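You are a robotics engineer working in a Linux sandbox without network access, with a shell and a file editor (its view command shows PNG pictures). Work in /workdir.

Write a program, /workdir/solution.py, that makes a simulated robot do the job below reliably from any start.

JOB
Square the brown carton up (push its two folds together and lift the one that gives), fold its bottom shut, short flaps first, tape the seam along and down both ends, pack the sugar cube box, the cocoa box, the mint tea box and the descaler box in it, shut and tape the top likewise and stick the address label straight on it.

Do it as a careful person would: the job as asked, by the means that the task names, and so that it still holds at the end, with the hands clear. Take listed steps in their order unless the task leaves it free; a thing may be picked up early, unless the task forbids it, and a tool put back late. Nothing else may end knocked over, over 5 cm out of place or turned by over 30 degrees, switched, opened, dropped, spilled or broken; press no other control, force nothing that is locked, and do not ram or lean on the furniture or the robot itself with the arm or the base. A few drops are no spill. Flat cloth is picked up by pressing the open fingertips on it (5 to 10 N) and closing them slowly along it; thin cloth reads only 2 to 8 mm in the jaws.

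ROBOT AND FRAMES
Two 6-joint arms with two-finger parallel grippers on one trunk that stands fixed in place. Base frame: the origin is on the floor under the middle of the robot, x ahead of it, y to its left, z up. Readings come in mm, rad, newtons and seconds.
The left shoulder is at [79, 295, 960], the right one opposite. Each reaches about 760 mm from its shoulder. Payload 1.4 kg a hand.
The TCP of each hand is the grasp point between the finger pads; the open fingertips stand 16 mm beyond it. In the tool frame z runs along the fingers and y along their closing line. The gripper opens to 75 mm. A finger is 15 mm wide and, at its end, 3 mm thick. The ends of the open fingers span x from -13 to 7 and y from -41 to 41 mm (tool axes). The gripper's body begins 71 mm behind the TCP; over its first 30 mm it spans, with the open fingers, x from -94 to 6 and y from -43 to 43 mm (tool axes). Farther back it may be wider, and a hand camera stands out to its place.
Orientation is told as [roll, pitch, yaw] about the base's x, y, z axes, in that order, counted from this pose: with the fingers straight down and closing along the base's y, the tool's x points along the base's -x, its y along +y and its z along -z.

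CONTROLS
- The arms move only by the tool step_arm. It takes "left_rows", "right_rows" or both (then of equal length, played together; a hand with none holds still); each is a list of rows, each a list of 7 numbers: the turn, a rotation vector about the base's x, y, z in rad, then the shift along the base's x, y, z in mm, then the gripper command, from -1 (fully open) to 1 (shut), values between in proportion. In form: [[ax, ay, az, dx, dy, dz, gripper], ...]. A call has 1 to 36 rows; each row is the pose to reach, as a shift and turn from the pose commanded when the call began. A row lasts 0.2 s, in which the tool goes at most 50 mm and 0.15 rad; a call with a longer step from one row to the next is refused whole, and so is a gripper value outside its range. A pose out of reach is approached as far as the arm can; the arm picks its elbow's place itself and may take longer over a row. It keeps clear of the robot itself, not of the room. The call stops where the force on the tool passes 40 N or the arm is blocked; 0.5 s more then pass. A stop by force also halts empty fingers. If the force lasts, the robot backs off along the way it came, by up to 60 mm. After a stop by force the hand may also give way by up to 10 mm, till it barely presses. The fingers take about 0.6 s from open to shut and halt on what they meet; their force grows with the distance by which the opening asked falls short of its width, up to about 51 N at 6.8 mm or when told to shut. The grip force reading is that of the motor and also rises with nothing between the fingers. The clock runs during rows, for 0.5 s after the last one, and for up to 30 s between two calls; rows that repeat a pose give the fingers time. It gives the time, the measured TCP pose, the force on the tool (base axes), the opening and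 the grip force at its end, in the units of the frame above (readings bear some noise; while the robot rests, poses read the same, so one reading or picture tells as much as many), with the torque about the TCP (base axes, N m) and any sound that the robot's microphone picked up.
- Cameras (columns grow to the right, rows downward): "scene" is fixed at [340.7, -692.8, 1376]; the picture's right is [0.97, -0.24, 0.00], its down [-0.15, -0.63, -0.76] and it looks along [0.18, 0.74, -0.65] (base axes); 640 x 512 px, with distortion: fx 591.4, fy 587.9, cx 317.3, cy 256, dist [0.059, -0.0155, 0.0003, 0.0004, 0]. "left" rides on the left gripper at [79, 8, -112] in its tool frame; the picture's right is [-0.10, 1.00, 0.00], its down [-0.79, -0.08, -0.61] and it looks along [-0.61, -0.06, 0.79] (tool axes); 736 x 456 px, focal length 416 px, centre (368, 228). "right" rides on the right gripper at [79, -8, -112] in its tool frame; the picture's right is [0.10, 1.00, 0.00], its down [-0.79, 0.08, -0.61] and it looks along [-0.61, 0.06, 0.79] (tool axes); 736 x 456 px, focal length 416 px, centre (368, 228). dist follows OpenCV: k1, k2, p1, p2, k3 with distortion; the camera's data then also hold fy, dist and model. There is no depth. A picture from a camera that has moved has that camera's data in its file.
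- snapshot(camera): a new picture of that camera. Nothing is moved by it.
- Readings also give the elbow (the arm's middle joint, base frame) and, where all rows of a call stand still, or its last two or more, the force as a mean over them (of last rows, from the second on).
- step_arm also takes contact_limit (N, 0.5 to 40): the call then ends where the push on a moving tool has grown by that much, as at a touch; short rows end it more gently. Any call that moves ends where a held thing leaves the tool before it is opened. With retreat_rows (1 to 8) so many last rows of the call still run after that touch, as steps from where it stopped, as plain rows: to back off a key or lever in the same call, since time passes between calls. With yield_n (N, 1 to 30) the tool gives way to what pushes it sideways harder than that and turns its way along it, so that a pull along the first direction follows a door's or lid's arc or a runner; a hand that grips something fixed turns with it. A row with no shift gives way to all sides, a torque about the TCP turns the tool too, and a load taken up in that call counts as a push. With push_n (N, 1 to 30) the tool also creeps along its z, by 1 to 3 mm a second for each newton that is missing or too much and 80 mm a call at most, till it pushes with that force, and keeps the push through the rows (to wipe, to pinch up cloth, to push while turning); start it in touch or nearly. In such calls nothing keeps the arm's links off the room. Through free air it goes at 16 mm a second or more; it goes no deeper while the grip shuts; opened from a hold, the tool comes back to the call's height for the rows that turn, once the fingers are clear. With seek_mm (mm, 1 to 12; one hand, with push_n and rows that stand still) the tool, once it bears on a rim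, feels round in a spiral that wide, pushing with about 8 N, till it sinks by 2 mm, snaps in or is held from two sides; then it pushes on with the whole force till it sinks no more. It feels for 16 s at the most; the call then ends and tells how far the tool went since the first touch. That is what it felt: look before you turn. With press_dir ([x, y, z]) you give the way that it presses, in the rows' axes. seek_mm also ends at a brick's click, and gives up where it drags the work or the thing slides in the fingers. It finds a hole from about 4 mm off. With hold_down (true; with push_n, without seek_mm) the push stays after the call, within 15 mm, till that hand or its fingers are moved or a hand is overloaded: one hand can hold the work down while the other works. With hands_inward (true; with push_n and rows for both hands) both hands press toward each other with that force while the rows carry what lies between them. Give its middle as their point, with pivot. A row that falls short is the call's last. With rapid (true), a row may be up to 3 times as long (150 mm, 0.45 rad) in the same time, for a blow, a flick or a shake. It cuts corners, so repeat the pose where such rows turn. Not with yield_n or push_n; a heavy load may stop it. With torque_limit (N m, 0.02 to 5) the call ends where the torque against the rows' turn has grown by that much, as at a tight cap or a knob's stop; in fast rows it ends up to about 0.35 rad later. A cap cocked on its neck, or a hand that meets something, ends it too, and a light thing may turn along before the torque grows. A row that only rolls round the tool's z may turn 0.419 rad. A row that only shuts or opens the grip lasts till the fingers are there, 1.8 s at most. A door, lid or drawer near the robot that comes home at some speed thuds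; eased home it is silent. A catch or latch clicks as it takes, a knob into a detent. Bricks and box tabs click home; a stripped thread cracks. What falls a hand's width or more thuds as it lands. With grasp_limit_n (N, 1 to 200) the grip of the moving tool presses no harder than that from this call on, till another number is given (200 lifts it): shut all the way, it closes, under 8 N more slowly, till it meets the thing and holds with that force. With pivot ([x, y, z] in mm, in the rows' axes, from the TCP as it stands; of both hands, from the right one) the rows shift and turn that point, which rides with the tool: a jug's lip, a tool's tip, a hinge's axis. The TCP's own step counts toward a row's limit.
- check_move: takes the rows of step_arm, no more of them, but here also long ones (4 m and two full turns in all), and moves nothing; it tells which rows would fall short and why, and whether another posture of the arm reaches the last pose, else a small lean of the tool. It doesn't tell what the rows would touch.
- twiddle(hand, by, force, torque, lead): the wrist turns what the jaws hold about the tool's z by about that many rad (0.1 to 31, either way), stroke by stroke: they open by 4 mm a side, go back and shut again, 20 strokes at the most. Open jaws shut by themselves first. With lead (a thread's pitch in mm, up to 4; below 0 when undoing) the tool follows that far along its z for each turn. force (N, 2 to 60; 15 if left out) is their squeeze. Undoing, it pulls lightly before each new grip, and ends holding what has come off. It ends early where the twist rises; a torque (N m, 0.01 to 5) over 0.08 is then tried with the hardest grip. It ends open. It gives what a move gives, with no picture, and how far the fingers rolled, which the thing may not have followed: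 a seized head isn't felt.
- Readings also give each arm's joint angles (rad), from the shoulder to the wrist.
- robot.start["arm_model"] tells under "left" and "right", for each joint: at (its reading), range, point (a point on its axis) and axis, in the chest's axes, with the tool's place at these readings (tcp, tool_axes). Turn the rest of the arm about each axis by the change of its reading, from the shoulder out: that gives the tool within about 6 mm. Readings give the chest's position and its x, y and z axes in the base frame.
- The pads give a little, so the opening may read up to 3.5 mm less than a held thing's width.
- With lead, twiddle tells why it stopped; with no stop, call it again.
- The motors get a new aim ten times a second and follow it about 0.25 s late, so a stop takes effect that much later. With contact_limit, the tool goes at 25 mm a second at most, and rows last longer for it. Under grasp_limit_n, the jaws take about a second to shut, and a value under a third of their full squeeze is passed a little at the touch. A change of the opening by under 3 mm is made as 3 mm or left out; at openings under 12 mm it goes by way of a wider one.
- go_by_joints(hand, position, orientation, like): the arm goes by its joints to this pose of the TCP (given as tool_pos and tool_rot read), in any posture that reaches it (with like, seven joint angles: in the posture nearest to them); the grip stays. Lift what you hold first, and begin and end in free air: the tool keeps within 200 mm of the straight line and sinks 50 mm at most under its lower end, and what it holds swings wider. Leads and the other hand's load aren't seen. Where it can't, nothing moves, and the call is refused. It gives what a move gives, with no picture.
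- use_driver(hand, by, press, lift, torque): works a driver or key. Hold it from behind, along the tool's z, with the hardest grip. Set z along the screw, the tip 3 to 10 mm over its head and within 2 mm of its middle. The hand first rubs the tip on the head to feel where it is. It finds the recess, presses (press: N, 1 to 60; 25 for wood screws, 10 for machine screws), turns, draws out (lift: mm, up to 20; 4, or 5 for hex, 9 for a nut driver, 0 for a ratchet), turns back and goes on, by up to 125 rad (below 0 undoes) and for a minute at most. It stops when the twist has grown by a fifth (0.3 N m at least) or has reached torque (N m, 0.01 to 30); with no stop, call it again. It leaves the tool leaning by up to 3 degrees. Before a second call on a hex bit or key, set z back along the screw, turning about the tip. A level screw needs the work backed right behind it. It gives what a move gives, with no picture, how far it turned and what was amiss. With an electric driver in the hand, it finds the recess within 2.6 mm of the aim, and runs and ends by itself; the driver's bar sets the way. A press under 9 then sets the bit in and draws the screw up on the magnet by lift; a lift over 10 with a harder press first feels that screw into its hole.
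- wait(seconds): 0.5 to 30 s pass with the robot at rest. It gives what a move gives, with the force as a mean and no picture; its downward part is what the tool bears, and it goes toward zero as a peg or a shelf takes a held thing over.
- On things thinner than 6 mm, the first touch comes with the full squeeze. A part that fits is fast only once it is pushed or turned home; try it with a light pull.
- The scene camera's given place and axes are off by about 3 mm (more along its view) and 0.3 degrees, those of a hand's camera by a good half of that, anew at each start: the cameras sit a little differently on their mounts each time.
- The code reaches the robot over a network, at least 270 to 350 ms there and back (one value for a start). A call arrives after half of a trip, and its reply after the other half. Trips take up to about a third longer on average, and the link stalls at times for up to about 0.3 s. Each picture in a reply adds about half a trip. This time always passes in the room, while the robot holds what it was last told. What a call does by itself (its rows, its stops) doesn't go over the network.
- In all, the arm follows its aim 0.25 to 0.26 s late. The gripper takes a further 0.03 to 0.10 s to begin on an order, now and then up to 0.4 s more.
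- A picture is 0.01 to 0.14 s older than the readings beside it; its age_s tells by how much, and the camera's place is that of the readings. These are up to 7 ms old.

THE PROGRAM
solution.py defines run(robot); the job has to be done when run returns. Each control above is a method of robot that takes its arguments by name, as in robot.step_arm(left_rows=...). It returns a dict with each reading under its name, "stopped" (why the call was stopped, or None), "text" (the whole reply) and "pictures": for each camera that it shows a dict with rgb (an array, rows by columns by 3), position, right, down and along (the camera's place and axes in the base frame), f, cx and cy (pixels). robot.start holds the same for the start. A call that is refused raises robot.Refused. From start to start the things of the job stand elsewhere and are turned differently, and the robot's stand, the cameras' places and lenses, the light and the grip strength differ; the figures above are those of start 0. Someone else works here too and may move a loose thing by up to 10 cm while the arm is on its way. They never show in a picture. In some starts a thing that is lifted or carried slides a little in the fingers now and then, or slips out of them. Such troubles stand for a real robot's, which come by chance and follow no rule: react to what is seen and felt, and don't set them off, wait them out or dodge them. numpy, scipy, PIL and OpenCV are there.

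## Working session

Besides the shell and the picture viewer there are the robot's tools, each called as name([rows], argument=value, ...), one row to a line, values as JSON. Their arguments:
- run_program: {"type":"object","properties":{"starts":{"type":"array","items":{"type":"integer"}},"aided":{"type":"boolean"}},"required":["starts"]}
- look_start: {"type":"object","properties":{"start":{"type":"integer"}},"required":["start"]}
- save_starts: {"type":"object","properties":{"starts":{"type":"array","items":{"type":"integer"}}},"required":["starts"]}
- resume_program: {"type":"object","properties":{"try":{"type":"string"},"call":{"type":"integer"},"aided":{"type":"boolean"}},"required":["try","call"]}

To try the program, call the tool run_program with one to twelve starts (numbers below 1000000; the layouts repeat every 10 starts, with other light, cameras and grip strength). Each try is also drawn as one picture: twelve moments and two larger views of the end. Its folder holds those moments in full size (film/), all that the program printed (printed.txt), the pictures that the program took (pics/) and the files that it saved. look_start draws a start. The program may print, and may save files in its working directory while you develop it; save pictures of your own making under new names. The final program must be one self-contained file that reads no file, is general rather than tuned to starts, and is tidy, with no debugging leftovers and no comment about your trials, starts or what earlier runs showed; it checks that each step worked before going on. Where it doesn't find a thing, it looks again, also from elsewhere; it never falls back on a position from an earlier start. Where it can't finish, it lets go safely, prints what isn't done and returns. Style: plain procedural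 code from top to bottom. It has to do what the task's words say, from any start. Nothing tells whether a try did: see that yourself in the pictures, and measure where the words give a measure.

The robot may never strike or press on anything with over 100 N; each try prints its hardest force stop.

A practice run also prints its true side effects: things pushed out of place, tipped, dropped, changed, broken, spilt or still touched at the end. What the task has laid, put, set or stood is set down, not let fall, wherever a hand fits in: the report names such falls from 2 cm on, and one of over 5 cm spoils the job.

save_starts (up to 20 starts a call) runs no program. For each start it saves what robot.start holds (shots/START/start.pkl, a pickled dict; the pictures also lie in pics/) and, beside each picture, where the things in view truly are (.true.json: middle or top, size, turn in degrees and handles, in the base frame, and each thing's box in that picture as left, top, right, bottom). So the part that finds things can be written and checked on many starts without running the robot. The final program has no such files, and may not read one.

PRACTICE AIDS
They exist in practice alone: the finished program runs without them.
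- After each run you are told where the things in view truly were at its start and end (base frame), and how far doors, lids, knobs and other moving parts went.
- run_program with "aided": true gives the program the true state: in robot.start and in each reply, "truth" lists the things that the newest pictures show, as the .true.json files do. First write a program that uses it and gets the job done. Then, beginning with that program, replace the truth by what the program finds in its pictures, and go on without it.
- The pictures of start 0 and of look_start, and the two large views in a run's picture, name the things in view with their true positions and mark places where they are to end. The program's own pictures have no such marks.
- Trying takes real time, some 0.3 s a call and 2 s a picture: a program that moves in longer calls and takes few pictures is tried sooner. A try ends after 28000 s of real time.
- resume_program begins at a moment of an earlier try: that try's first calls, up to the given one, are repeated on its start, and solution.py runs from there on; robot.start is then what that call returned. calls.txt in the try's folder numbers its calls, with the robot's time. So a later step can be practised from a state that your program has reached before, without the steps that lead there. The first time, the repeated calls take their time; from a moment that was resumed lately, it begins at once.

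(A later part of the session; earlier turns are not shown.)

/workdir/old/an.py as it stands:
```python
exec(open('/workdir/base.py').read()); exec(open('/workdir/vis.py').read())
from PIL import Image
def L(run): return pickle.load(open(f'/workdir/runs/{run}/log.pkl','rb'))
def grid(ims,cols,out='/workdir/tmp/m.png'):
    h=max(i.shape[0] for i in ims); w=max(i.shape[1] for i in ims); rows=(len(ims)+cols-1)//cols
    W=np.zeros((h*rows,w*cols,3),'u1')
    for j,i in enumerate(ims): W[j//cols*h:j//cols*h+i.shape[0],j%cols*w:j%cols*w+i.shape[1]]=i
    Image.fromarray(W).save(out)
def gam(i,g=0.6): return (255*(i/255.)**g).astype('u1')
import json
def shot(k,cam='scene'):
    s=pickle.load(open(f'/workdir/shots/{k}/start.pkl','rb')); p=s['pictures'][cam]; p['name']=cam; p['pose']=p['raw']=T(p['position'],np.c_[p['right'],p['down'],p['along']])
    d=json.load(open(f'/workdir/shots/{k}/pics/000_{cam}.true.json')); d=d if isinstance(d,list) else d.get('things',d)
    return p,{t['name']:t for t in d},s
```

View /workdir/runs/159_start1004/film.png

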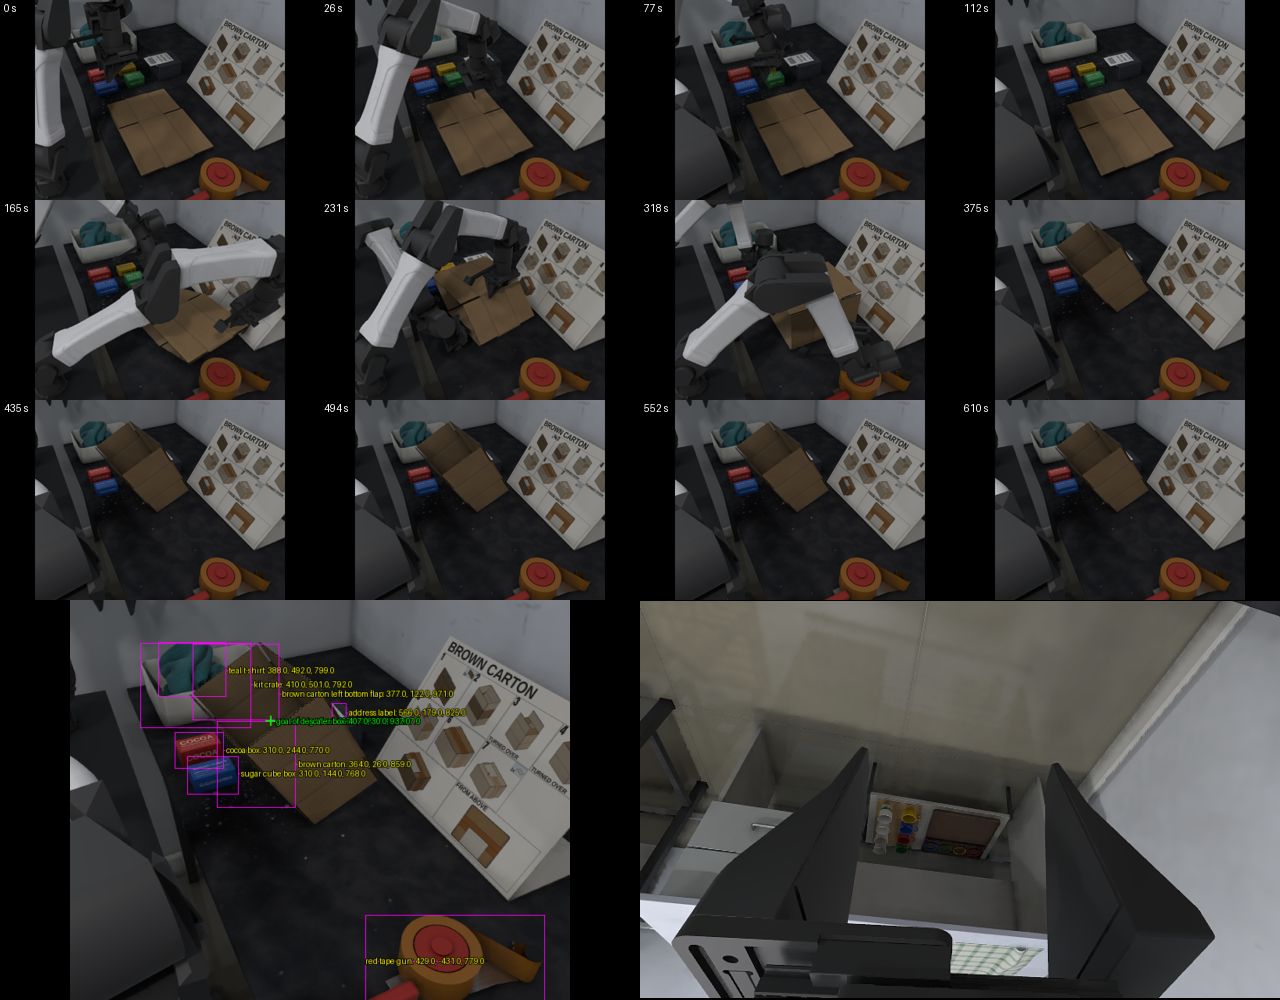

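View /workdir/runs/159_start1005/film.png

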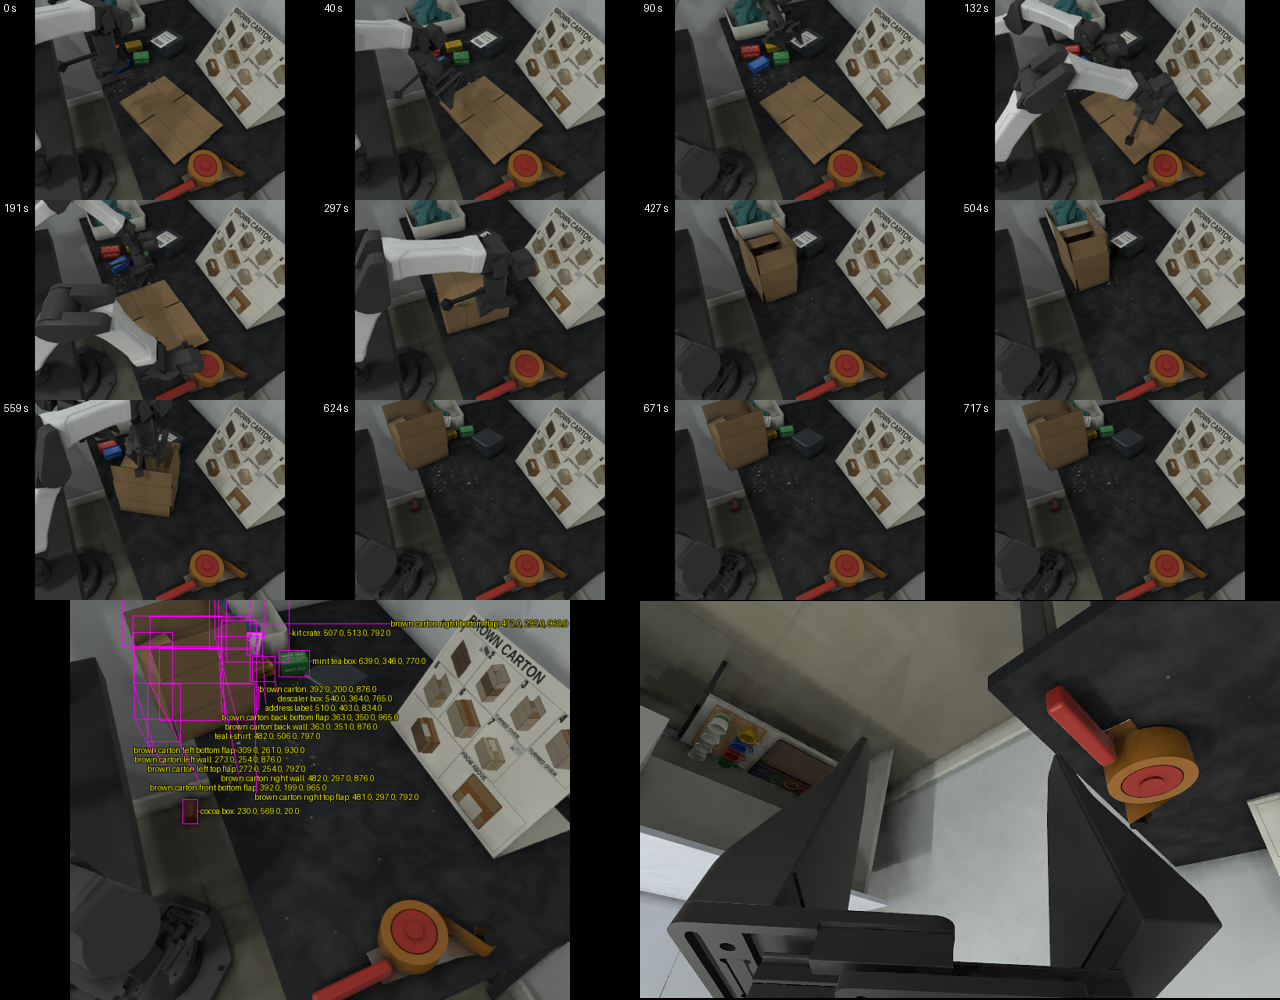

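```bash
cd /workdir; sed -n 1,298p steps.py
```

```text
#### Choosing places and postures
def best(options,ratings):
    """The first of the options whose ratings all reach 1, or else the one whose worst rating is highest."""
    top,choice=-np.inf,None
    for option in options:
        worst=1.; DEV.k=0
        for rating in ratings(option):
            DEV.k+=1
            if rating<worst: DEV.w=DEV.k
            worst=min(worst,rating)
            if worst<top+0.04: break
        else: top,choice=worst,option; DEV.at=vars(DEV).get('w')
        if top>0.95: break
    log('  best of rated %.2f'%top,'@%s'%DEV.at,ratings.__qualname__)
    return choice
def surroundings(*spared):
    """Points of all the things but the carton."""
    return cloud([part for name in G.things if name not in spared for part in solids(name)],15)
def reachable(h,*poses):
    margin=room(h,*poses); return margin/0.12 if margin>0.02 else margin-9
def fitness(h,w,poses,points):
    """Ratings of how far a hand in these poses is within reach, and how far from the points and the table."""
    for M in poses:
        yield reachable(h,M); yield min(hand_gaps(M,w,points).min(),hand_height(M,w)+4)/12
def spaced(slabs,points,gap=15): return(slab_gap(points,[s])/gap for s in slabs)
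def places(x,y,z,headings):
    """Frames for the carton's middle round a place, the nearest first; the headings of its length are in degrees."""
    grid=product(range(-75,76,15),range(-90,91,15),range(len(headings)))
    for dx,dy,k in sorted(grid,key=lambda at: np.hypot(at[0],at[1])+12*at[2]):
        if x+dx>G.table_front+60: yield pose([x+dx,y+dy,z],Rz(rad(headings[k]-90)))
def ways(stages):
    """Each hand's list of poses, from stages that each give the poses of both."""
    stages=list(stages); return {h:[stage[h] for stage in stages] for h in SIDE}
def expect(*states):
    """Note what may become of the carton in this step."""
    G.outcomes=list(states)
def hold(h,name,grasp,balls):
    """Note that a hand has a thing, with this pose in the thing's frame."""
    G.held[h]=SimpleNamespace(name=name,grasp=grasp,source=G.things.pop(name)); G.load[h]=np.c_[ap(inv(grasp),balls[:,:3]),balls[:,3]]; G.sought=None
def release(h):
    G.held[h]=None; G.load[h]=np.zeros((0,4)); G.weight[h]=(0,None)
def lay(h,place):
    """Set down on the table what a hand holds."""
    name=G.held[h].name; P=place@G.held[h].grasp
    travel(**{h:shift(P,EZ*45)}); move(12,**{h:shift(P,EZ*20)}); settle(h); move(5,**{h:shift(P,EZ*3)})
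    release(h); G.things[name]=place; move(4,hold=2,**{h:P}); grip(h,min(75,width(h)+28),grasp_limit_n=200); move(15,**{h:toward(h,P,EZ*70)})
def review(*states):
    """Get the hands out of the way and see what has become of the carton."""
    before,G.carton=G.carton,states[0]; park(); G.carton=before; see_carton(*states)

#### Squaring the carton up
# From this skew on, a hand can get under the raised fold.
OPENED=rad(13)
def pin_pose(C,y,z): return tip(ap(C,[30,y,z]),facing(azimuth(C[:3,1])-0.3,0.85,-PI/2))
def bend_pose(C,skew,lean,force=0.):
    """The right hand on the raised fold or, once that is upright, on the wall under it."""
    low=np.clip((PI/2-skew)/0.3,0,1); along=np.array([np.cos(skew),0,np.sin(skew)]); normal=np.cross(EY,along)
    place=[105,-15,CARD]+(along*150+[6,0,-20])*low+(along*128+normal*6)*(1-low)
    return press('right',tip(ap(C,place),Rz(azimuth(C[:3,1]))@Rx(0.1)@Ry(-lean)@DOWN),C[:3,:3]@normal*-force)
def square_place():
    """Where the carton can be opened, bent over and picked up, as a frame of its front wall."""
    points=surroundings()
    def ratings(M):
        C=M@pose([0,0,0],Rz(-PI/2))
        yield from fitness('left',0,[pin_pose(C,*at) for at in((-165,55),(-135,14),(-112,3))],points); yield reachable('left',press('left',pin_pose(C,-112,3),-EZ*9))
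        yield from fitness('right',0,[shift(bend_pose(C,rad(31),0.4),C[:3,0]*15)],points)
        for skew in(31,90,138): yield from spaced(panels(carton(C,rad(skew),np.zeros(8))),points)
        for h in SIDE: yield from fitness(h,36,[clamp_pose(h,shift(M,EZ*78),0,GRAB[False],20)],points)
        yield fold_lean('left',points,(C,FOLD_EXIT['left']))[1]
    return best(places(495,-35,TABLE,[90,82,98]),ratings)@pose([0,0,0],Rz(-PI/2))
# The edge of the shut fingertips that meets a fold of the flat carton.
LEADING={h:np.array([-3,-3.3*SIDE[h],16]) for h in SIDE}
# The hands slant, so that only that edge touches.
FOLD_TILT={'left':0.5,'right':0.35}
def fold_pose(h,C,u,z,lean,inward=0.,down=0.):
    """A hand with that edge at (u, z) in the frame of the front wall."""
    M=tip(ap(C,[u,0,z]),C[:3,:3]@Rz(PI/2)@Rx(-SIDE[h]*FOLD_TILT[h])@Ry(-lean)@DOWN,LEADING[h])
    return press(h,M,C[:3,0]*inward*SIDE[h]-EZ*down,LEADING[h])
# Where each hand has that edge on its way to the flat carton's fold, and how hard it pushes there.
FOLD_WAY={'left':((-113,90,0),(-112,3,0),(-105,3,19)),'right':((263,90,0),(262,2,0),(254,35,0),(255,9,19))}
FOLD_EXIT={'left':((-107,3,12),(-135,60,0)),'right':((115,145,5),(200,150,0))}
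def fold_lean(h,points,*parts):
    """How far a hand best leans its fingers at a fold, and how well that will do. Each part is a frame of the front wall with stages in it."""
    def ratings(lean):
        for C,stages in parts:
            for *at,force in stages:
                yield reachable(h,fold_pose(h,C,*at,lean,force))/1.2; yield (hand_gaps(fold_pose(h,C,*at,lean),0,points).min()+2)/12
    lean=best(np.arange(0,0.8,0.05),ratings); return lean,min(ratings(lean))
def fold_leans(C,goal,points):
    """The lean of the left hand, and of the right one at first and at last, each with its rating."""
    yield fold_lean('left',points,(C,FOLD_WAY['left']),(goal,FOLD_EXIT['left']))
    yield fold_lean('right',points,(C,FOLD_WAY['right'])); yield fold_lean('right',points,(goal,FOLD_EXIT['right']))
def take_folds(goal):
    """Set the fingertips against both folds of the flat carton, which is to go to a goal as it opens.

    The left hand rests on the table. The carton only gives where the right one meets the upper of its two layers.
    Returns a function for the poses of both hands on that way, and the height of the right hand's tip.
    """
    C=G.carton.frame; left,early,late=(lean for lean,_ in fold_leans(C,goal,surroundings()))
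    def beside(gap,low,high): return {'left':fold_pose('left',C,-105-gap,low,left),'right':fold_pose('right',C,255+gap,high,early)}
    def found(h): return ap(inv(C)@here(h),LEADING[h])
    travel({'left':0,'right':0},**beside(8,90,90)); confirm_carton(); move(15,**beside(8,15,14)); settle('left','right')
    move(4,hold=1,**beside(7,10*left-15,10*early-10)); low=found('left')[2]; wanted=found('right')[2]+G.rise; high=wanted; log('  table',low,wanted,left,early)
    def both(gone,u,z,inward,down=0.):
        frame=blend(C,goal,gone); weight=2+inward/5*(gone==0)
        return {'left':fold_pose('left',frame,-105,low,left,inward+2*(gone>0),weight),'right':fold_pose('right',frame,u,z,early+(late-early)*gone,inward,down)}
    def right(*stages): move(4,hold=1,right=[both(0,*stage)['right'] for stage in stages])
    move(4,left=[fold_pose('left',C,-112,low,left,0,3),both(0,255,high,1)['left']])
    for _ in range(8):
        # Coming from below each time, the joints' friction acts alike.
        right((263,high-8,0),(263,high,0)); right((255,high,3)); u,_,z=found('right'); log('  contact',u,z-wanted,found('left')[0])
        if u-found('left')[0]<346: wanted=min(wanted,z-2)
        if abs(z-wanted)<1.2: break
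        right((255,high,0),(263,high,0)); high+=wanted-z
    else: raise Trouble('the right hand does not find its fold')
    move(6,hold=1,**both(0,255,high,6)); check_folds(344); return both,high
def check_folds(least):
    """The distance between the fingertips, which tells whether they still have the folds between them."""
    span=norm(ap(here('left'),TIP)-ap(here('right'),TIP)); log('  folds',span); G.rise-=span<least
    require(span>least,'the fingers slipped over the folds'); return span
def leave_folds(goal):
    out=goal[:3,0]*15
    move(15,left=[toward('left',G.aim['left'],d) for d in(EZ*3-out,EZ*100-out*1.6)],right=[toward('right',G.aim['right'],out+EZ*z) for z in(5,90)])
def skid_spot(h,M): return ap(M,[0,SIDE[h]*95,0])*[1,1,0]+EZ*(TABLE+3*CARD)
def skid_pose(h,M,z=0.,force=(0,0,0)): return press(h,tip(skid_spot(h,M)+EZ*z,facing(-0.6*SIDE[h],0.5),NAIL),force,NAIL)
def skid(M,N):
    """Press the fingertips on the flat carton and slide it."""
    down=-EZ*6; pull={h:unit(skid_spot(h,N)-skid_spot(h,M))*3.3 for h in SIDE}
    travel({'left':30,'right':30},**{h:toward(h,skid_pose(h,M),EZ*50) for h in SIDE}); confirm_carton()
    move(12,**{h:skid_pose(h,M,10) for h in SIDE}); settle('left','right'); move(6,hold=1,**{h:[skid_pose(h,M),skid_pose(h,M,0,down)] for h in SIDE})
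    move(8,hold=1,**{h:[skid_pose(h,blend(M,N,t),0,down+pull[h]) for t in np.linspace(0,1,6)] for h in SIDE})
    move(8,**{h:[skid_pose(h,N,0,down),skid_pose(h,N),toward(h,skid_pose(h,N),EZ*50)] for h in SIDE})
def lift_fold(goal,force):
    """Push the two folds together, lift the one that gives, and take the opening carton to the goal."""
    expect(*[carton(frame,rad(31),np.zeros(8)) for frame in(goal,G.carton.frame)]); both,high=take_folds(goal)
    def lifted(lift,force): return both(0,255-lift**2/500,high+lift,force,force*lift/360)
    def opened(skew,force,gone,under):
        at=np.array([107+150*np.cos(rad(skew)),1+150*np.sin(rad(skew))-under]); return both(gone,*at,*force*unit(at+[105,0]))
    move(12,hold=1,**lifted(0,force)); span=check_folds(328); move(5,hold=1,**lifted(42,force)); check_folds(322)
    move(10,**ways([opened(25,10,0,4),opened(35,7,0,5)]))
    if check_folds(315)>span+4:
        move(8,**ways(lifted(*at) for at in((42,6),(0,5),(0,0)))); leave_folds(G.carton.frame); G.rise+=1; log('  FLAT')
    else:
        for stage in((45,6,.3,6),(55,6,1,7),(70,5,1,10),(84,5,1,14)): move(10,**opened(*stage))
        move(12,**ways(opened(skew,force,1,under) for skew,force,under in((65,2,10),(50,1,8),(38,0,6),(32,0,3)))); leave_folds(goal)
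    review(*G.outcomes,G.carton,flat(goal))
def open_folds():
    """Slide the flat carton to where both hands can get at its folds, and open it."""
    goal=square_place(); points=surroundings(); force=19
    def pushable(M):
        C=placed(M).frame; yield from spaced(panels(placed(M)),points,8)
        for h,(lean,rating) in zip(SIDE,fold_leans(C,goal,points)):
            yield rating
            # The arms push hardest across their own length.
            if rating>0: yield 7-6*flex(h,fold_pose(h,C,*FOLD_WAY[h][-1][:2],lean),C[:3,0]*force,LEADING[h])[1]
    for _ in range(3):
        if G.carton.skew>OPENED: return
        G.carton=flat(G.carton.frame); station(places(*ap(goal,[90,0,0])[:2],middle()[2,3],[90,82,98,74]),pushable); lift_fold(goal,force)
    require(G.carton.skew>OPENED,'the carton stays flat')
def overbend():
    """Pin the carton by a flap and hold it bent well past square, so that it springs back to square."""
    if G.carton.skew<OPENED: open_folds()
    C,skew=G.carton.frame,G.carton.skew
    if skew>rad(83): return
    expect(carton(C,PI/2,np.zeros(8))); skews=np.linspace(skew,rad(142 if skew<rad(60) else 148),10)
    lean=best(np.arange(0.1,0.9,0.05),lambda lean: (reachable('right',bend_pose(C,a,lean)) for a in skews))
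    first=shift(bend_pose(C,skew,lean),C[:3,0]*15); pins=[pin_pose(C,*at) for at in((-165,55),(-135,14),(-112,8),(-112,3))]
    travel({'left':0,'right':0},left=pins[0],right=shift(first,EZ*60)); confirm_carton()
    move(12,left=pins[1],right=first); settle('left'); move(6,left=pins[2:]); move(12,hold=2,left=press('left',pins[3],-EZ*9))
    way=[bend_pose(C,a,lean,min(4,(a-skew)*5)) for a in skews]
    move(10,hold=1,right=way[:5]); move(10,hold=2,right=way[5:]); wait(20)
    back=[bend_pose(C,a,lean) for a in np.linspace(skews[-1],rad(70),7)]
    move(12,right=back+[shift(back[-1],C[:3,0]*20+EZ*60)]); move(12,left=pins[2::-1])
    review(*G.outcomes,G.carton); require(abs(G.carton.skew-PI/2)<rad(8) or G.carton.skew>PI/2,'the carton is not square')

#### Moving the carton
SHOVE_POSTURES=np.array(list(product(np.outer([1,-1],np.arange(0.6,1.3,0.1)).ravel(),np.arange(0.45,1.2,0.12))))
def shove_point(h,half=108):
    """Where a hand presses on its wall. The left one rides up and would shear the lying carton, so it starts lower."""
    return np.array([0,SIDE[h]*half,8-6*SIDE[h] if middle()[2,3]>TABLE+65 else 28])
def shove_pose(h,M,posture,force=0.,off=0.,half=108):
    normal=M[:3,1]*SIDE[h]; R=facing(azimuth(-normal)+posture[0]*SIDE[h],posture[1])
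    return press(h,touch(ap(M,shove_point(h,half))+normal*off,normal,R),-normal*force)
def shove_reach(h,M,postures=SHOVE_POSTURES):
    return max(reachable(h,shove_pose(h,M,posture,7),shove_pose(h,M,posture,0,25)) for posture in postures)
def shove_postures(h,M,N,half):
    """Heading and tilt with which a hand presses on a wall of the carton, at M and at N. Its fingertips only grip aslant."""
    points=surroundings(); walls=ap(inv(M),cloud(panels(G.carton),10)); walls=walls[norm(walls-shove_point(h,half),axis=1)>30]
    def ratings(A,posture):
        away,on,pressing=(shove_pose(h,A,posture,*how,half) for how in((0,25),(0,0),(7,0)))
        yield (abs(posture[0])-0.5)/0.2
        yield from fitness(h,0,[away,on],points); yield reachable(h,pressing); yield hand_gaps(inv(A)@on,0,walls).min()/6
    options=sorted(SHOVE_POSTURES,key=lambda posture: abs(posture[0])/2-posture[1]-np.sign(posture[0]))
    last=best(options,lambda posture: ratings(N,posture))
    def on_the_way(first): return(rating for t in(0,0.25,0.5,0.75) for rating in ratings(blend(M,N,t),first*(1-t)+last*t))
    return best(options,on_the_way),last
def shove(M,N,half=108):
    """Slide the carton between the two hands, which press on the walls that stand this far to either side of M."""
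    ends={h:shove_postures(h,M,N,half) for h in SIDE}
    def at(h,t,force=0.,off=0.): return shove_pose(h,blend(M,N,t),ends[h][0]*(1-t)+ends[h][1]*t,force,off,half)
    def both(*stages): return {h:[at(h,*stage) for stage in stages] for h in SIDE}
    travel({'left':0,'right':0},**{h:at(h,0,0,25) for h in SIDE}); confirm_carton()
    move(12,**both((0,0,8))); settle('left','right'); move(5,hold=1,**both((0,),(0,7)))
    move(8,hold=1,**both(*[(t,7) for t in np.linspace(0.1,1,10)])); move(8,**both((1,),(1,0,25)))
def turn_back(M):
    """Turn the standing carton by its long walls, to bring its end walls within reach."""
    quarter=-np.sign(azimuth(M[:3,0]))*PI/2; turned=placed(slid(M,0,0,quarter/4))
    expect(turned); shove(slid(M,0,0,quarter),slid(M,0,0,quarter*1.25),78); review(turned)
def drag(M,N):
    """Slide the open carton by its near long flap."""
    def at(A,R,back=0.): return A@pose([-76.6,0,100],R)@pose([0,0,-back])
    points=surroundings(); walls=cloud(np.delete(panels(G.carton),4+upper_flaps(G.carton)[0],0))
    postures=[('left',facing(-PI/2,tilt)) for tilt in(0.8,0.7,0.6,0.9)]+[('right',facing(s*PI/2,tilt)) for tilt in(0.1,0.3,-0.2,0.5,-0.4) for s in(1,-1)]
    def ratings(posture):
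        h,R=posture; yield from fitness(h,50,(at(A,R,back) for A in(N,M) for back in(70,0)),points); yield hand_gaps(at(M,R),50,walls).min()/8
    h,R=best(sorted(postures,key=lambda posture: posture[0],reverse=bool(G.tries%2)),ratings); log('  drag',h)
    park(OTHER[h]); travel({h:50},**{h:at(M,R,70)}); confirm_carton()
    move(12,**{h:at(M,R,58)}); settle(h); move(10,**{h:at(M,R)}); settle(h); pinch_card(h)
    pull=unit(N[:3,3]-M[:3,3]+1e-6)*(3.2-0.65*len(set(BOXES)&set(G.things)))
    move(6,0.04,1,**{h:[press(h,at(blend(M,N,t),R),pull) for t in np.linspace(0.1,1,10)]}); move(6,hold=1,**{h:at(N,R)})
    grip(h,30); move(12,**{h:at(N,R,70)})
def slide(N,slack=1.):
    """Slide the carton to a place."""
    for within in np.array([1,1.3,1.6])*slack:
        M=middle(); N=shift(N,EZ*(M[2,3]-N[2,3]))
        if alike(M,N,12*within,0.09*within): return
        if G.carton.skew<OPENED: way=skid
        elif M[2,3]<TABLE+65 and abs(G.carton.flaps[upper_flaps(G.carton)[0]])<0.25: way=drag
        else: way=shove
        if way is shove and not lying(G.carton) and min(shove_reach(h,M) for h in SIDE)<1.2: turn_back(M)
        expect(placed(blend(middle(),N,0.5)),placed(N)); log(' ',way.__name__,M[:2,3],N[:2,3],np.degrees([azimuth(M[:3,1]),azimuth(N[:3,1])])); way(middle(),N)
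        review(placed(N))
    require(alike(middle(),N,25,0.17),'the carton does not slide to its place')
def station(options,ratings):
    """Slide the carton to the best of these places, unless it will do where it is."""
    present=min(ratings(middle()))
    if present>0.7: return
    place=best(options,ratings)
    if min(ratings(place))>present+0.15: slide(place)
    if min(ratings(middle()))<min(0,min(ratings(place))-0.3): slide(place,0.4)
# Where the hands clamp the end walls: to turn the carton on to its flaps, and to lay it down again.
GRAB={False:(-22,46),True:(-62,15)}
def clamp_pose(h,M,turned,grab,out=0.,force=0.):
    """An open hand flat on an end wall of the carton, which has been turned over by so much."""
    s=SIDE[h]; angle=rad(100); lean=np.arcsin(min(np.sin(rad(24)),0.215/-np.cos(angle+turned)))
    R=M[:3,:3]@Ry(angle-PI)@Rx(-s*(PI/2-lean))@Rz(s*PI/2)@DOWN
    return press(h,tip(ap(M,[grab[0],s*(108+out),grab[1]]),R,NAIL),-M[:3,1]*s*force)
def tumble_way(M,N):
    """The carton's frames and turns as it is lifted at M, turned a quarter away from the robot, and set down at N."""
    way=[]
    for t in np.linspace(0,1,21):
        A=blend(M,N@pose([0,0,0],Ry(PI/2)),t); A[2,3]=TABLE+24+(M[2,3]-TABLE)*np.cos(t*PI/2)+(N[2,3]-TABLE)*np.sin(t*PI/2); way.append((A,t*PI/2))
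    return way+[(shift(way[-1][0],-EZ*26),PI/2)]
def tumble(to_lie):
    """Turn the carton over by a quarter between the hands: from lying on to its top flaps, or from there to lying."""
    if lying(G.carton)==to_lie: return
    grab=GRAB[to_lie]; points=surroundings()
    def holdable(M):
        yield from spaced(panels(placed(M)),points,6)
        for h in SIDE: yield from fitness(h,36,[clamp_pose(h,M,0,grab,20),clamp_pose(h,M,0,grab,0,9)],points)
        yield 1-max(0,abs(azimuth(M[:3,0]))-0.4)*3
    station(places(500,-30,middle()[2,3],[90]),holdable)
    if G.carton.skew<rad(70): overbend()
    M=middle()
    def ratings(N):
        end=N@pose([0,0,0],Ry(PI/2)); yield from spaced(panels(placed(end)),points)
        for h in SIDE: yield from fitness(h,36,[clamp_pose(h,end,PI/2,grab,14)],points)
        for h in SIDE: yield from fitness(h,36,(clamp_pose(h,*at,grab,0,9) for at in tumble_way(M,N)[:2:-3]),points)
    way=tumble_way(M,best(places(*((480,-20,828) if to_lie else(435,-20,877)),[90]),ratings)); expect(placed(shift(way[-1][0],EZ*2)))
    def both(way,*how): return {h:[clamp_pose(h,*at,grab,*how) for at in way] for h in SIDE}
    travel({'left':36,'right':36},**{h:clamp_pose(h,M,0,grab,20) for h in SIDE}); confirm_carton()
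    move(15,**both([(M,0)],8)); settle('left','right'); move(4,**both([(M,0)])); move(8,hold=2,**both([(M,0)],0,9))
    span=norm(ap(here('left'),NAIL)-ap(here('right'),NAIL)); log('  clamp',span); require(abs(span-216)<22,'the hands do not hold the carton')
    move(10,**both(way[:-1],0,9)); move(4,hold=2,**both(way[-1:],0,9)); move(8,**both(way[-1:])); move(8,**both([way[-1],way[-2]],14))
    review(*G.outcomes,G.carton); require(lying(G.carton)==to_lie,'the carton has not turned over')
def stand_pose(M,N,t,back=0.):
    """The left hand on the upper long flap of the carton, on its way from lying at M to standing at N."""
    A=blend(M,N@pose([0,0,0],Ry(PI/2)),t); A[2,3]=TABLE+53.7*np.sin(t*PI/2)+78.2*np.cos(t*PI/2)
    return A@pose([-114,-20,76.6],facing(-0.58,PI/2,-PI/2))@pose([0,0,-back])
def stand_fitness(M,N,points):
    yield from fitness('left',36,(stand_pose(M,N,*at) for at in((0,60),(0,),(1,55),(1,),(.25,),(.5,),(.75,))),points)
    yield from spaced([*panels(placed(M)),*panels(placed(N@pose([0,0,0],Ry(PI/2))))],points)
def stand_up():
    """Pull the lying carton up by a flap on to its taped bottom."""
    if not lying(G.carton): return
    points=surroundings(); goal=best(*pack_places(placed(shift(middle(),-EZ*24.5)@pose([0,0,0],Ry(PI/2)))))
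    slide(best(places(500,-50,828,[118,124,112]),lambda M: stand_fitness(M,pose([*goal[:2,3],803.7],M[:3,:3]),points))); M=middle()
    halfway=[pose([*place[:2,3],803.7],blend(goal,M,t)[:3,:3]) for place in(goal,*places(440,-50,0,[90])) for t in(0,0.5,1)]
    N=best(halfway[:120],lambda N: stand_fitness(M,N,points)); expect(placed(N@pose([0,0,0],Ry(PI/2))))
    travel({'left':36},left=stand_pose(M,N,0,60)); confirm_carton()
    move(12,left=stand_pose(M,N,0,45)); settle('left'); move(10,left=stand_pose(M,N,0)); settle('left'); pinch_card('left')
    move(10,0.06,1,left=[press('left',stand_pose(M,N,t),EZ*0.6*(1-t)) for t in np.linspace(0,1,13)])
    move(5,hold=1,left=press('left',G.aim['left'],-EZ*0.5)); grip('left',24); move(12,left=stand_pose(M,N,1,55))
    review(*G.outcomes,G.carton); require(not lying(G.carton),'the carton has not stood up')
def pinch_card(h):
    grip(h,0); require(1<width(h)<6,'the fingers did not get the flap')
```

```bash
cd /workdir; ls runs/159_start1004 runs/159_start1004/pics | head -120 | tr '\n' ' '; echo; sed -n 95,135p runs/159_start1004/calls.txt | cut -c1-200; cat an.py
```

```text
runs/159_start1004: calls.txt film film.png pics printed.txt solution.py  runs/159_start1004/pics: 000_left.json 000_left.png 000_right.json 000_right.png 000_scene.json 000_scene.png 001_scene.json 001_scene.png 005_scene.json 005_scene.png 006_right.json 006_right.png 010_right.json 010_right.png 012_right.json 012_right.png 015_right.json 015_right.png 018_right.json 018_right.png 020_right.json 020_right.png 023_right.json 023_right.png 025_right.json 025_right.png 028_right.json 028_right.png 030_right.json 030_right.png 033_right.json 033_right.png 035_right.json 035_right.png 038_right.json 038_right.png 041_left.json 041_left.png 045_left.json 045_left.png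 048_left.json 048_left.png 050_left.json 050_left.png 053_left.json 053_left.png 055_left.json 055_left.png 058_left.json 058_left.png 060_left.json 060_left.png 063_left.json 063_left.png 065_left.json 065_left.png 068_left.json 068_left.png 070_left.json 070_left.png 073_left.json 073_left.png 076_scene.json 076_scene.png 077_scene.json 077_scene.png 078_scene.json 078_scene.png 082_scene.json 082_scene.png 106_scene.json 106_scene.png 110_scene.json 110_scene.png 126_scene.json 126_scene.png 127_scene.json 127_scene.png 129_left.json 129_left.png 133_scene.json 133_scene.png 142_scene.json 142_scene.png 145_scene.json 145_scene.png 157_scene.json 157_scene.png 158_scene.json 158_scene.png 160_left.json 160_left.png 163_right.json 163_right.png 166_scene.json 166_scene.png 167_scene.json 167_scene.png 169_left.json 169_left.png 171_left.json 171_left.png 173_left.json 173_left.png 175_left.json 175_left.png 178_left.json 178_left.png 180_left.json 180_left.png 183_right.json 
95 236.6 s step_arm
96 240.0 s step_arm
97 252.8 s step_arm
98 257.4 s step_arm
99 257.7 s snapshot
100 258.8 s snapshot
101 264.1 s step_arm
102 264.4 s snapshot
103 271.6 s step_arm
104 278.1 s step_arm
105 278.4 s snapshot
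106 280.1 s step_arm
107 281.3 s step_arm
108 284.5 s step_arm
109 287.7 s step_arm
110 290.5 s step_arm
111 296.4 s step_arm
112 302.8 s step_arm
113 303.1 s snapshot
114 313.6 s step_arm
115 318.2 s step_arm
116 318.5 s snapshot
117 320.0 s step_arm
118 321.3 s step_arm
119 323.3 s step_arm
120 331.5 s step_arm
121 333.8 s step_arm
122 336.4 s step_arm
123 337.9 s step_arm
124 339.9 s step_arm
125 344.4 s step_arm
126 349.7 s step_arm
127 350.0 s snapshot
128 351.5 s snapshot
129 355.9 s step_arm
130 356.2 s snapshot
131 361.6 s step_arm
132 366.2 s step_arm
133 366.6 s snapshot
134 373.2 s step_arm
135 373.5 s snapshot
for f in ('core','sight','steps','main','dev'): exec(compile(open(f'/workdir/{f}.py').read(),f,'exec'))
import json
DEV.truth={}
from PIL import Image
def log(*a):
    if VERB: print(*a)
VERB=True
def fresh():
    G.__dict__.update(errors={'left':np.zeros(18),'right':np.zeros(18),'scene':np.zeros(6)},gains={},things={},carton=None,load={h:np.zeros((0,4)) for h in SIDE},sizes={n:np.array(b[1],float) for n,b in BOXES.items()})
def shot(k,cam='scene'):
    s=pickle.load(open(f'/workdir/shots/{k}/start.pkl','rb')); fresh(); G.last=s
    G.robot=SimpleNamespace(snapshot=lambda camera: s); p=snap(cam)
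    d=json.load(open(f'/workdir/shots/{k}/pics/000_{cam}.true.json')); d=d if isinstance(d,list) else d.get('things',d)
    return p,{t['name']:t for t in d},s
def L(run): return pickle.load(open(f'/workdir/runs/{run}/log.pkl','rb'))
def grid(ims,cols,out='/workdir/tmp/m.png'):
    h=max(i.shape[0] for i in ims); w=max(i.shape[1] for i in ims); rows=(len(ims)+cols-1)//cols
    W=np.zeros((h*rows,w*cols,3),'u1')
    for j,i in enumerate(ims): W[j//cols*h:j//cols*h+i.shape[0],j%cols*w:j%cols*w+i.shape[1]]=i
    Image.fromarray(W).save(out)
def gam(i,g=0.6): return (255*(i/255.)**g).astype('u1')
def draw(p,parts,img=None,col=(0,255,0)):
    if img is None: img=gam(p['rgb']); img[~p['open']]=img[~p['open']]//2+np.array([60,0,60],'u1')
    i,j,t,n=outline(p,parts,4)
    for u in project(p,between(parts,i,j,t)): cv2.circle(img,(u*4).astype(int).clip(-9999,9999).tolist(),3,col,-1,cv2.LINE_AA,2)
    return img
def small(i,f): return cv2.resize(i,None,fx=f,fy=f,interpolation=cv2.INTER_AREA)
def restore(e):
    vars(G).update(pickle.loads(e['G'])); p=dict(e['p']); n=p['rgb'].shape[:2]; p['open']=np.unpackbits(e['open'])[:n[0]*n[1]].reshape(n)>0; DEV.truth=e['truth']
    if not hasattr(G,'drawings'): G.drawings=np.zeros((512,640),bool)
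    return p
def plot(curves,size=(440,260)):
    img=np.full((size[1],size[0],3),255,'u1'); X=np.degrees(np.arange(-1.6,2.3,0.03))
    def at(x,y): return np.c_[(np.asarray(x)+95)/230*size[0],size[1]-(np.asarray(y)+100)/340*size[1]].astype('i4')
    for a in(-90,-45,0,45,90): cv2.polylines(img,[at([a,a],[-100,240])],0,(200,200,200))
    for y in(0,100): cv2.polylines(img,[at([-95,135],[y,y])],0,(200,200,200))
    for j,col in enumerate([(255,0,0),(0,160,0),(0,0,255),(0,0,0)]): cv2.polylines(img,[at(X,curves[j])],0,col)
    return img
```

```bash
cd /workdir; sed -n 299,381p steps.py; cat main.py; cat dev.py
```

```text
#### Folding the flaps
def short_flap_pose(h,M,R,angle,force=0.,off=0.,radius=60,face=1):
    """A shut hand on the outer (face 1) or inner (-1) face of an upper short flap that stands at this angle."""
    s=SIDE[h]; along=np.array([0,-s*np.sin(angle),np.cos(angle)]); normal=M[:3,:3]@[0,s*np.cos(angle),np.sin(angle)]*face
    return press(h,touch(ap(M,[0,s*106.6,47]+along*radius)+normal*(1.6+off),normal,M[:3,:3]@R),-normal*force)
def splay_pose(h,M,lean,out,force=0.,off=0.,radius=64):
    R=facing(-PI/2,lean) if h=='left' else Rx(np.interp(out,[0,1,2],[-0.12,0,0.3]))@facing(0,lean)
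    return short_flap_pose(h,M,R,-out,force,off,radius,-1)
# How far each short flap is bent outward; it springs back to six tenths of that.
SPLAY={'left':rad(120),'right':rad(88)}
def splay_fitness(h,M,lean,points): return fitness(h,0,(splay_pose(h,M,lean,*at) for at in((0,0,16,100),(0.5,3),(1.2,4),(SPLAY[h],4.5))),points)
def splay_leans(M,points):
    """How far each hand leans to splay its flap, and how well that will do. The wrists come close to each other."""
    options=np.arange(0.25,0.9,0.1); rated={h:[min(1,*splay_fitness(h,M,lean,points)) for lean in options] for h in SIDE}
    def ratings(pair):
        yield from(rated[h][k] for h,k in zip(SIDE,pair))
        arms=[angles(h,splay_pose(h,M,options[k],0,0,16,100)) for h,k in zip(SIDE,pair)]
        if all(q is not None for q in arms): yield (balls_gap(*map(links,SIDE,arms))-14-6*G.tries)/14
    pair=best(sorted(product(range(len(options)),repeat=2),key=sum),ratings)
    return dict(zip(SIDE,options[list(pair)])),min(ratings(pair))
def splay():
    """Bend the short top flaps outward, out of the way of the hand that packs."""
    flaps=upper_flaps(G.carton)[2:]; rest=-0.6*np.array(list(SPLAY.values()))
    if all(G.carton.flaps[flaps]<rest+0.3): return
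    station(*pack_places(G.carton)); M=middle(); lean,_=splay_leans(M,surroundings())
    start=dict(zip(SIDE,np.clip(-G.carton.flaps[flaps],0,1))); expect(folded(flaps,rest))
    def both(*stages): return {h:[splay_pose(h,M,lean[h],max(start[h],part*SPLAY[h]),*how) for part,*how in stages] for h in SIDE}
    travel({'left':0,'right':0},**{h:way[0] for h,way in both((0,0,16,100)).items()}); confirm_carton(); settle('left','right')
    move(10,**both((0,0,14),(0,0,4))); outs={h:np.clip(rad(range(0,121,10)),start[h],SPLAY[h]) for h in SIDE}
    move(10,hold=1,**{h:[splay_pose(h,M,lean[h],out,np.interp(out,[0,0.5,2.1],[0,3.2,4.8])) for out in outs[h]] for h in SIDE}); wait(5)
    move(10,**both((0.83,2.8),(0.71,1.2),(0.58,),(0.5,0,25))); move(15,**{h:toward(h,G.aim[h],EZ*50) for h in SIDE})
    review(*G.outcomes); require(all(G.carton.flaps[flaps]<rest+0.35),'a short flap still stands up')
def fold_postures(h,M,keys):
    """Heading and tilt of a hand at each of these angles of its short flap, clear of the long flaps."""
    points=surroundings(); long=cloud(panels(G.carton)[4+upper_flaps(G.carton)[:2]],8); chosen=[]
    options=[np.array(posture) for posture in product(np.arange(0,2.35,0.1),np.arange(0.15,1.1,0.1))]
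    for angle in keys[::-1]:
        usual=[1.3,np.interp(angle,[-1.5,0,1.2,2.3,2.65],[0.9,1.05,0.8,0.75,0.3])]; later=chosen[0] if chosen else(angle,np.array(usual))
        def ratings(posture):
            for t in(0,0.5):
                between=posture*(1-t)+later[1]*t if chosen else posture; a=angle*(1-t)+later[0]*t; R=facing(-SIDE[h]*between[0],between[1])
                P=short_flap_pose(h,M,R,a,0,0,102 if a==keys[0] else 60); yield from fitness(h,0,[P],points)
                yield reachable(h,short_flap_pose(h,M,R,a,(max(4.5,2*a+0.3)-keys[0])*(a>=0))); yield hand_gaps(P,0,long).min()/9
        chosen.insert(0,(angle,best(sorted(options,key=lambda posture: norm(posture-usual)+norm(posture-later[1])/2),ratings)))
    log('  postures',h,[p for _,p in chosen])
    return np.array([posture for _,posture in chosen]).T
def fold_short(farthest):
    """Press both short flaps in past level and hold them there, so that they stay down."""
    M=middle(); flaps=upper_flaps(G.carton)[2:]; splayed=dict(zip(SIDE,np.maximum(-G.carton.flaps[flaps],0))); rest=farthest*0.62
    keys={h:[-splayed[h]-0.33,0,0.7,1.4,farthest] for h in SIDE}; postures={h:fold_postures(h,M,keys[h]) for h in SIDE}; expect(folded(flaps,rest))
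    def at(h,angle,*how):
        heading,tilt=(np.interp(angle,keys[h],values) for values in postures[h])
        return short_flap_pose(h,M,facing(-SIDE[h]*heading,tilt),angle,*how)
    travel({'left':0,'right':0},**{h:at(h,keys[h][0],0,0,102) for h in SIDE}); confirm_carton(); settle('left','right')
    move(10,**{h:[at(h,keys[h][0]*(1-t),2*t*splayed[h],0,max(80-66*t,58-3*G.tries)) for t in np.linspace(0,1,7)] for h in SIDE})
    move(10,**{h:[at(h,rad(a),min(4,a/10+3*splayed[h])) for a in range(0,61,10)] for h in SIDE})
    move(10,hold=2,**{h:[at(h,a,0.5+a*2+splayed[h],0,np.interp(a,[1.2,2,2.3,2.6],[60,55,55,60])) for a in np.linspace(rad(70),farthest,9)] for h in SIDE}); wait(30)
    log('  short',[ap(inv(M)@here(h),TIP) for h in SIDE])
    move(10,**{h:[at(h,*stage) for stage in((farthest-0.26,3.5,0,55),(farthest-0.52,2,0,55),(rest,0,0,55),(rest,0,15,50))] for h in SIDE})
    move(12,**{h:toward(h,G.aim[h],EZ*70+M[:3,1]*SIDE[h]*20) for h in SIDE})
    review(*G.outcomes); require(G.carton.flaps[flaps].min()>rad(55),'a short flap has not stayed down')
def roll_pose(M,side,angle,back=0.,force=0.):
    """The left hand on the end of the far (side 1) or near (-1) long flap."""
    P=M@pose([side*(76.6-52*np.sin(angle)),94,50.5+52*np.cos(angle)],Ry(-side*angle)@facing(-PI/2,rad(72)))
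    return press('left',P@pose([0,0,-back]),-EZ*force)
def keep_pose(M,z,force=0.): return press('right',tip(ap(M,[-24,0,z]),M[:3,:3]@facing(0,0.4),NAIL),-EZ*force)
def fold_long(side):
    """Roll a long flap down over the short ones; it springs back to about halfway."""
    flaps=upper_flaps(G.carton); flap=flaps[(side+1)//2]
    if G.carton.flaps[flap]>rad(30): return
    place_for_taping(); M=middle(); start=G.carton.flaps[flap]
    expect(folded(flap,rad(43))); springy=side>0 and G.carton.flaps[flaps[2:]].min()<rad(88)
    travel({'left':40},left=roll_pose(M,side,start,50))
    if springy: travel({'right':75},right=keep_pose(M,90))
    confirm_carton()
    if springy: move(10,right=keep_pose(M,70)); settle('right'); move(6,hold=1,right=[keep_pose(M,48),keep_pose(M,36,2)])
    move(12,left=roll_pose(M,side,start,36)); settle('left'); move(10,left=roll_pose(M,side,start)); settle('left'); pinch_card('left')
    move(8,0.07,2,left=[roll_pose(M,side,a,0,3) for a in np.linspace(start+0.05,rad(78),9)]); wait(3)
    move(8,0.06,1,left=[roll_pose(M,side,rad(a),0,force) for a,force in((66,1.5),(56,0.7),(47,0))])
    grip('left',16); move(10,left=[roll_pose(M,side,rad(47),42),shift(roll_pose(M,side,rad(47),60),EZ*15)])
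    if springy: move(12,right=[keep_pose(M,55),shift(keep_pose(M,140),-M[:3,0]*25)])
    review(*G.outcomes); require(G.carton.flaps[flap]>rad(25),'a long flap has not stayed down')


#### The job
def begin(robot):
    G.robot=robot; G.last=robot.start; G.errors={'left':np.zeros(18),'right':np.zeros(18),'scene':np.zeros(6)}
    G.sent,G.q,G.aim,G.lag,G.trim,G.park,G.things,G.held,G.load,G.weight=({} for _ in range(10))
    G.opening={h:75. for h in SIDE}; G.adrift=set(); G.heard=''
    G.gains={name:np.full(3,1/80) for name in('scene',*SIDE)}; G.carton=G.sought=None; G.outcomes=[]; G.rips=[0,0,0]; G.rise=8.8
    G.sizes={name:np.array(size,float) for name,(_,size) in BOXES.items()}
    for h in SIDE: forget_aim(h); release(h)
    p=snap('scene'); G.drawings=np.zeros_like(p['open']); choose_parking(p)
CLOSING=[('fold the far long flap',fold_long,1),('fold the near long flap',fold_long,-1),('turn the tape gun',turn_gun),('tape the seam',tape)]
JOB=[('calibrate',calibrate),('find the things',survey),('open the carton',open_folds),('square the carton',overbend),('turn the bottom up',tumble,False),('fold the short bottom flaps',fold_short,rad(152)),*CLOSING,
    ('lay the carton down',tumble,True),('stand the carton up',stand_up),('splay the short top flaps',splay),
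    *[(f'pack the {name}',pack,name) for name in BOXES],('fold the short top flaps',fold_short,rad(132)),*CLOSING,('put the tape gun back',return_gun),('peel the label off',peel_label),('stick the label on',stick_label)]
def give_way(*ways):
    """Shift the hands by the first of these ways that the arms can go."""
    for way in ways:
        try: move(10,**{h:toward(h,G.aim[h],d) for h,d in way.items()}); return
        except Trouble:
            for h in way: anchor(h)
def at_carton(h):
    """Whether a hand's fingertips are in the carton or among its upper flaps."""
    return G.carton and G.carton.skew>OPENED and not lying(G.carton) and all(abs(ap(inv(middle())@here(h),TIP))<[85,115,135])
def free_hands():
    """Stop pressing, let go of a flap, back off, and put back what the hands still hold."""
    for h in SIDE:
        if h in G.adrift: anchor(h)
        G.trim[h]=np.zeros(6); held=G.held[h]
        if held and held.name!='label' and width(h)<12: G.things[held.name]=held.source; G.sought=held.name; release(h)
    busy=[h for h in SIDE if abs(G.q[h]-G.park[h]).max()>0.01]
    if busy: give_way({h:miss(h) for h in busy})
    for h in busy:
        if not G.held[h] and G.opening[h]==0 and width(h)>1: grip(h,min(75,width(h)+14),grasp_limit_n=200)
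        for _ in range(4):
            give_way({h:EZ*45 if G.held[h] else G.aim[h][:3,2]*-45},{h:EZ*45},{h:EX*30+EZ*30})
            if not at_carton(h): break
    for h in SIDE:
        if G.held[h] and G.held[h].name!='label': lay(h,G.held[h].source)
    park()
def recover():
    """After a step has gone wrong, look at everything anew and bring the carton back if it has been moved."""
    free_hands(); before=G.carton
    if not G.things: return
    see_carton(before,*G.outcomes); scene=snap('scene')
    for name in set(G.things)&{'label',*BOXES}:
        M=locate(name,[scene],G.things[name],*USUAL[name][1:])
        if M is not None: G.things[name]=M; compare(name)
    if G.sought in G.things: find(G.sought,scene); G.sought=None
    square=abs(G.carton.skew-PI/2)<0.2 and lying(G.carton)==lying(before) and abs(before.skew-PI/2)<0.2
    if square and not G.held['left'] and not alike(middle(),middle(before),30,0.2): slide(middle(before))
def attempt(name,step,arguments):
    """Try a step a few times, whatever it is that goes wrong. Tells whether it worked."""
    for G.tries in range(5):
        try:
            if G.tries: recover()
            step(*arguments); expect(); return True
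        except Exception as trouble: print(f'Could not {name}: {trouble}.'); log('TROUBLE',trouble,[(fr.name,fr.lineno) for fr in traceback.extract_tb(trouble.__traceback__)][1:-1])
    return False
def run(robot):
    begin(robot)
    for done,(name,step,*arguments) in enumerate(JOB):
        if attempt(name,step,arguments): continue
        attempt('free the hands',free_hands,()); print('Not done:',', '.join(name for name,*_ in JOB[done:])); return
    print('The carton is packed, taped and labelled.')

import pickle,os,time,traceback
np.set_printoptions(precision=1,suppress=True,linewidth=220)
LOGF=[]; PICS=[]; DEV=SimpleNamespace(n=0,truth={},stage='',sup={})
def log(*a):
    if not LOGF: LOGF.append(open('dbg.txt','w'))
    print(*a,file=LOGF[0],flush=True)
class Spy:
    def __init__(s,r): s.r=r; s.start=r.start; s.Refused=getattr(r,'Refused',KeyError)
    def __getattr__(s,name):
        def call(**k):
            DEV.n+=1; r=getattr(s.r,name)(**k)
            if name=='snapshot': DEV.truth={t['name']:t for t in r.get('truth',[])}; return r
            extra=[l for l in r['text'].split('\n') if not l.startswith(('left_','right_','chest','clock','left joints','right joints'))]
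            hs=[h for h in SIDE if h+'_rows' in k or k.get('hand')==h]; old=G.last; G.last=r
            log(f'#{DEV.n} t={r["clock"]:.0f}',*[f'{h[0].upper()} {here(h)[:3,3]} e={miss(h)} F={np.array(r.get(h+"_mean force",r[h+"_wrist_force"]))} w={width(h)};' for h in hs],extra or '')
            G.last=old; return r
        return call
def keep_picture(p):
    if 'keep' in vars(DEV): PICS.append(dict(n=DEV.n,stage=DEV.stage,p={k:v for k,v in p.items() if k!='open'},open=np.packbits(p['open']),truth=DEV.truth,G=pickle.dumps({k:v for k,v in vars(G).items() if k not in('robot','drawings')})))
def dump(): pickle.dump(PICS,open('log.pkl','wb'))
def save(name):
    pickle.dump((DEV.n,{k:v for k,v in vars(G).items() if k!='robot'}),open(f'st_{name}.pkl','wb')); log('SAVED',name,'call',DEV.n)
def load(robot,path):
    DEV.n,d=pickle.load(open('/workdir/runs/'+path+'.pkl','rb')); vars(G).update(d); G.robot=Spy(robot)
    G.heard=''; G.tries=0; G.rips=[0,0,0]; G.rise=8.8
    if 'homes' not in d: G.homes=dict(G.things); G.homes['tape gun']=G.gun_home; G.sought=None
def true_carton(truth,c):
    t={k.replace('brown carton','').strip():v for k,v in truth.items() if k.startswith('brown carton')}; skew=c.skew; fl=c.flaps.copy()
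    for n in ('left wall','right wall'):
        if n in t: skew=rad(t[n]['now'])
    if 'back wall' in t: skew=PI-rad(t['back wall']['now'])
    keys=['','right wall','back wall','left wall']+[f'{n} {e} flap' for e in('bottom','top') for n in('front','right','back','left')]
    for i,k in enumerate(keys[4:]):
        if k in t: fl[i]=rad(t[k]['now'])
    P=panels(carton(np.eye(4),skew,fl)).mean(1); idx=[i for i,k in enumerate(keys) if k in t]
    if len(idx)<3: return None
    A=P[idx]; B=np.array([t[keys[i]]['centre'] for i in idx]); R,_=Rotation.align_vectors(B-B.mean(0),A-A.mean(0))
    return carton(pose(B.mean(0)-R.apply(A.mean(0)),R.as_matrix()),skew,fl)
def true_thing(truth,name):
    t=truth.get({'tape gun':'red tape gun','label':'address label'}.get(name,name))
    if t is None: return None
    M=pose(t['centre'],Rz(rad(t['yaw'])))
    return M@pose([141.5,-51,0]) if name=='tape gun' else M@pose([0,0,0],Rz(PI/2)) if name=='label' else M
def compare(*a):
    try: compare_(*a)
    except Exception as e: log('  compare failed',e)
def compare_(name,c=None):
    d=np.degrees
    if name=='carton':
        c=c or G.carton; t=true_carton(DEV.truth,c); M=middle(c); out=['  SEE carton',M[:3,3].round(),round(d(azimuth(M[:3,1]))),'sk',round(d(c.skew)),d(c.flaps).round().astype(int)]
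        if t: N=middle(t); out+=['err',M[:3,3]-N[:3,3],round(d(azimuth(M[:3,1])-azimuth(N[:3,1])),1),'true sk',round(d(t.skew)),d(t.flaps).round().astype(int),'tilt',round(d(apart(pose([0,0,0],inv(N)[:3,:3]@t.frame[:3,:3]),pose([0,0,0],inv(M)[:3,:3]@c.frame[:3,:3]))[1]))]
        return log(*out)
    M=G.things[name]; N=true_thing(DEV.truth,name)
    log('  SEE',name,M[:3,3].round(),round(d(azimuth(M[:3,0]))),*([] if N is None else ['err',(inv(N)@M)[:3,3],round((d(azimuth((inv(N)@M)[:3,0]))+90)%180-90,1)]))
def worst_lack(h,way,w,things,given,ends):
    out=[]
    for n,q in enumerate(np.concatenate([np.linspace(a,b,20) for a,b in zip(way,way[1:])])):
        c=clearances(h,q,w,things); d=np.minimum(28,np.min([gaps+50*abs(q-end).max() for gaps,end in zip(given,ends)],0))-3-c; out.append((d.max(),n,d.argmax(),c[d.argmax()]))
    d,n,k,c=max(out); return '' if d<5 else f"({(list(G.things)+['trunk']+['carton']*bool(G.carton)+['table','arm'])[k]} gap {c:.0f} at {n/20:.1f})"
```

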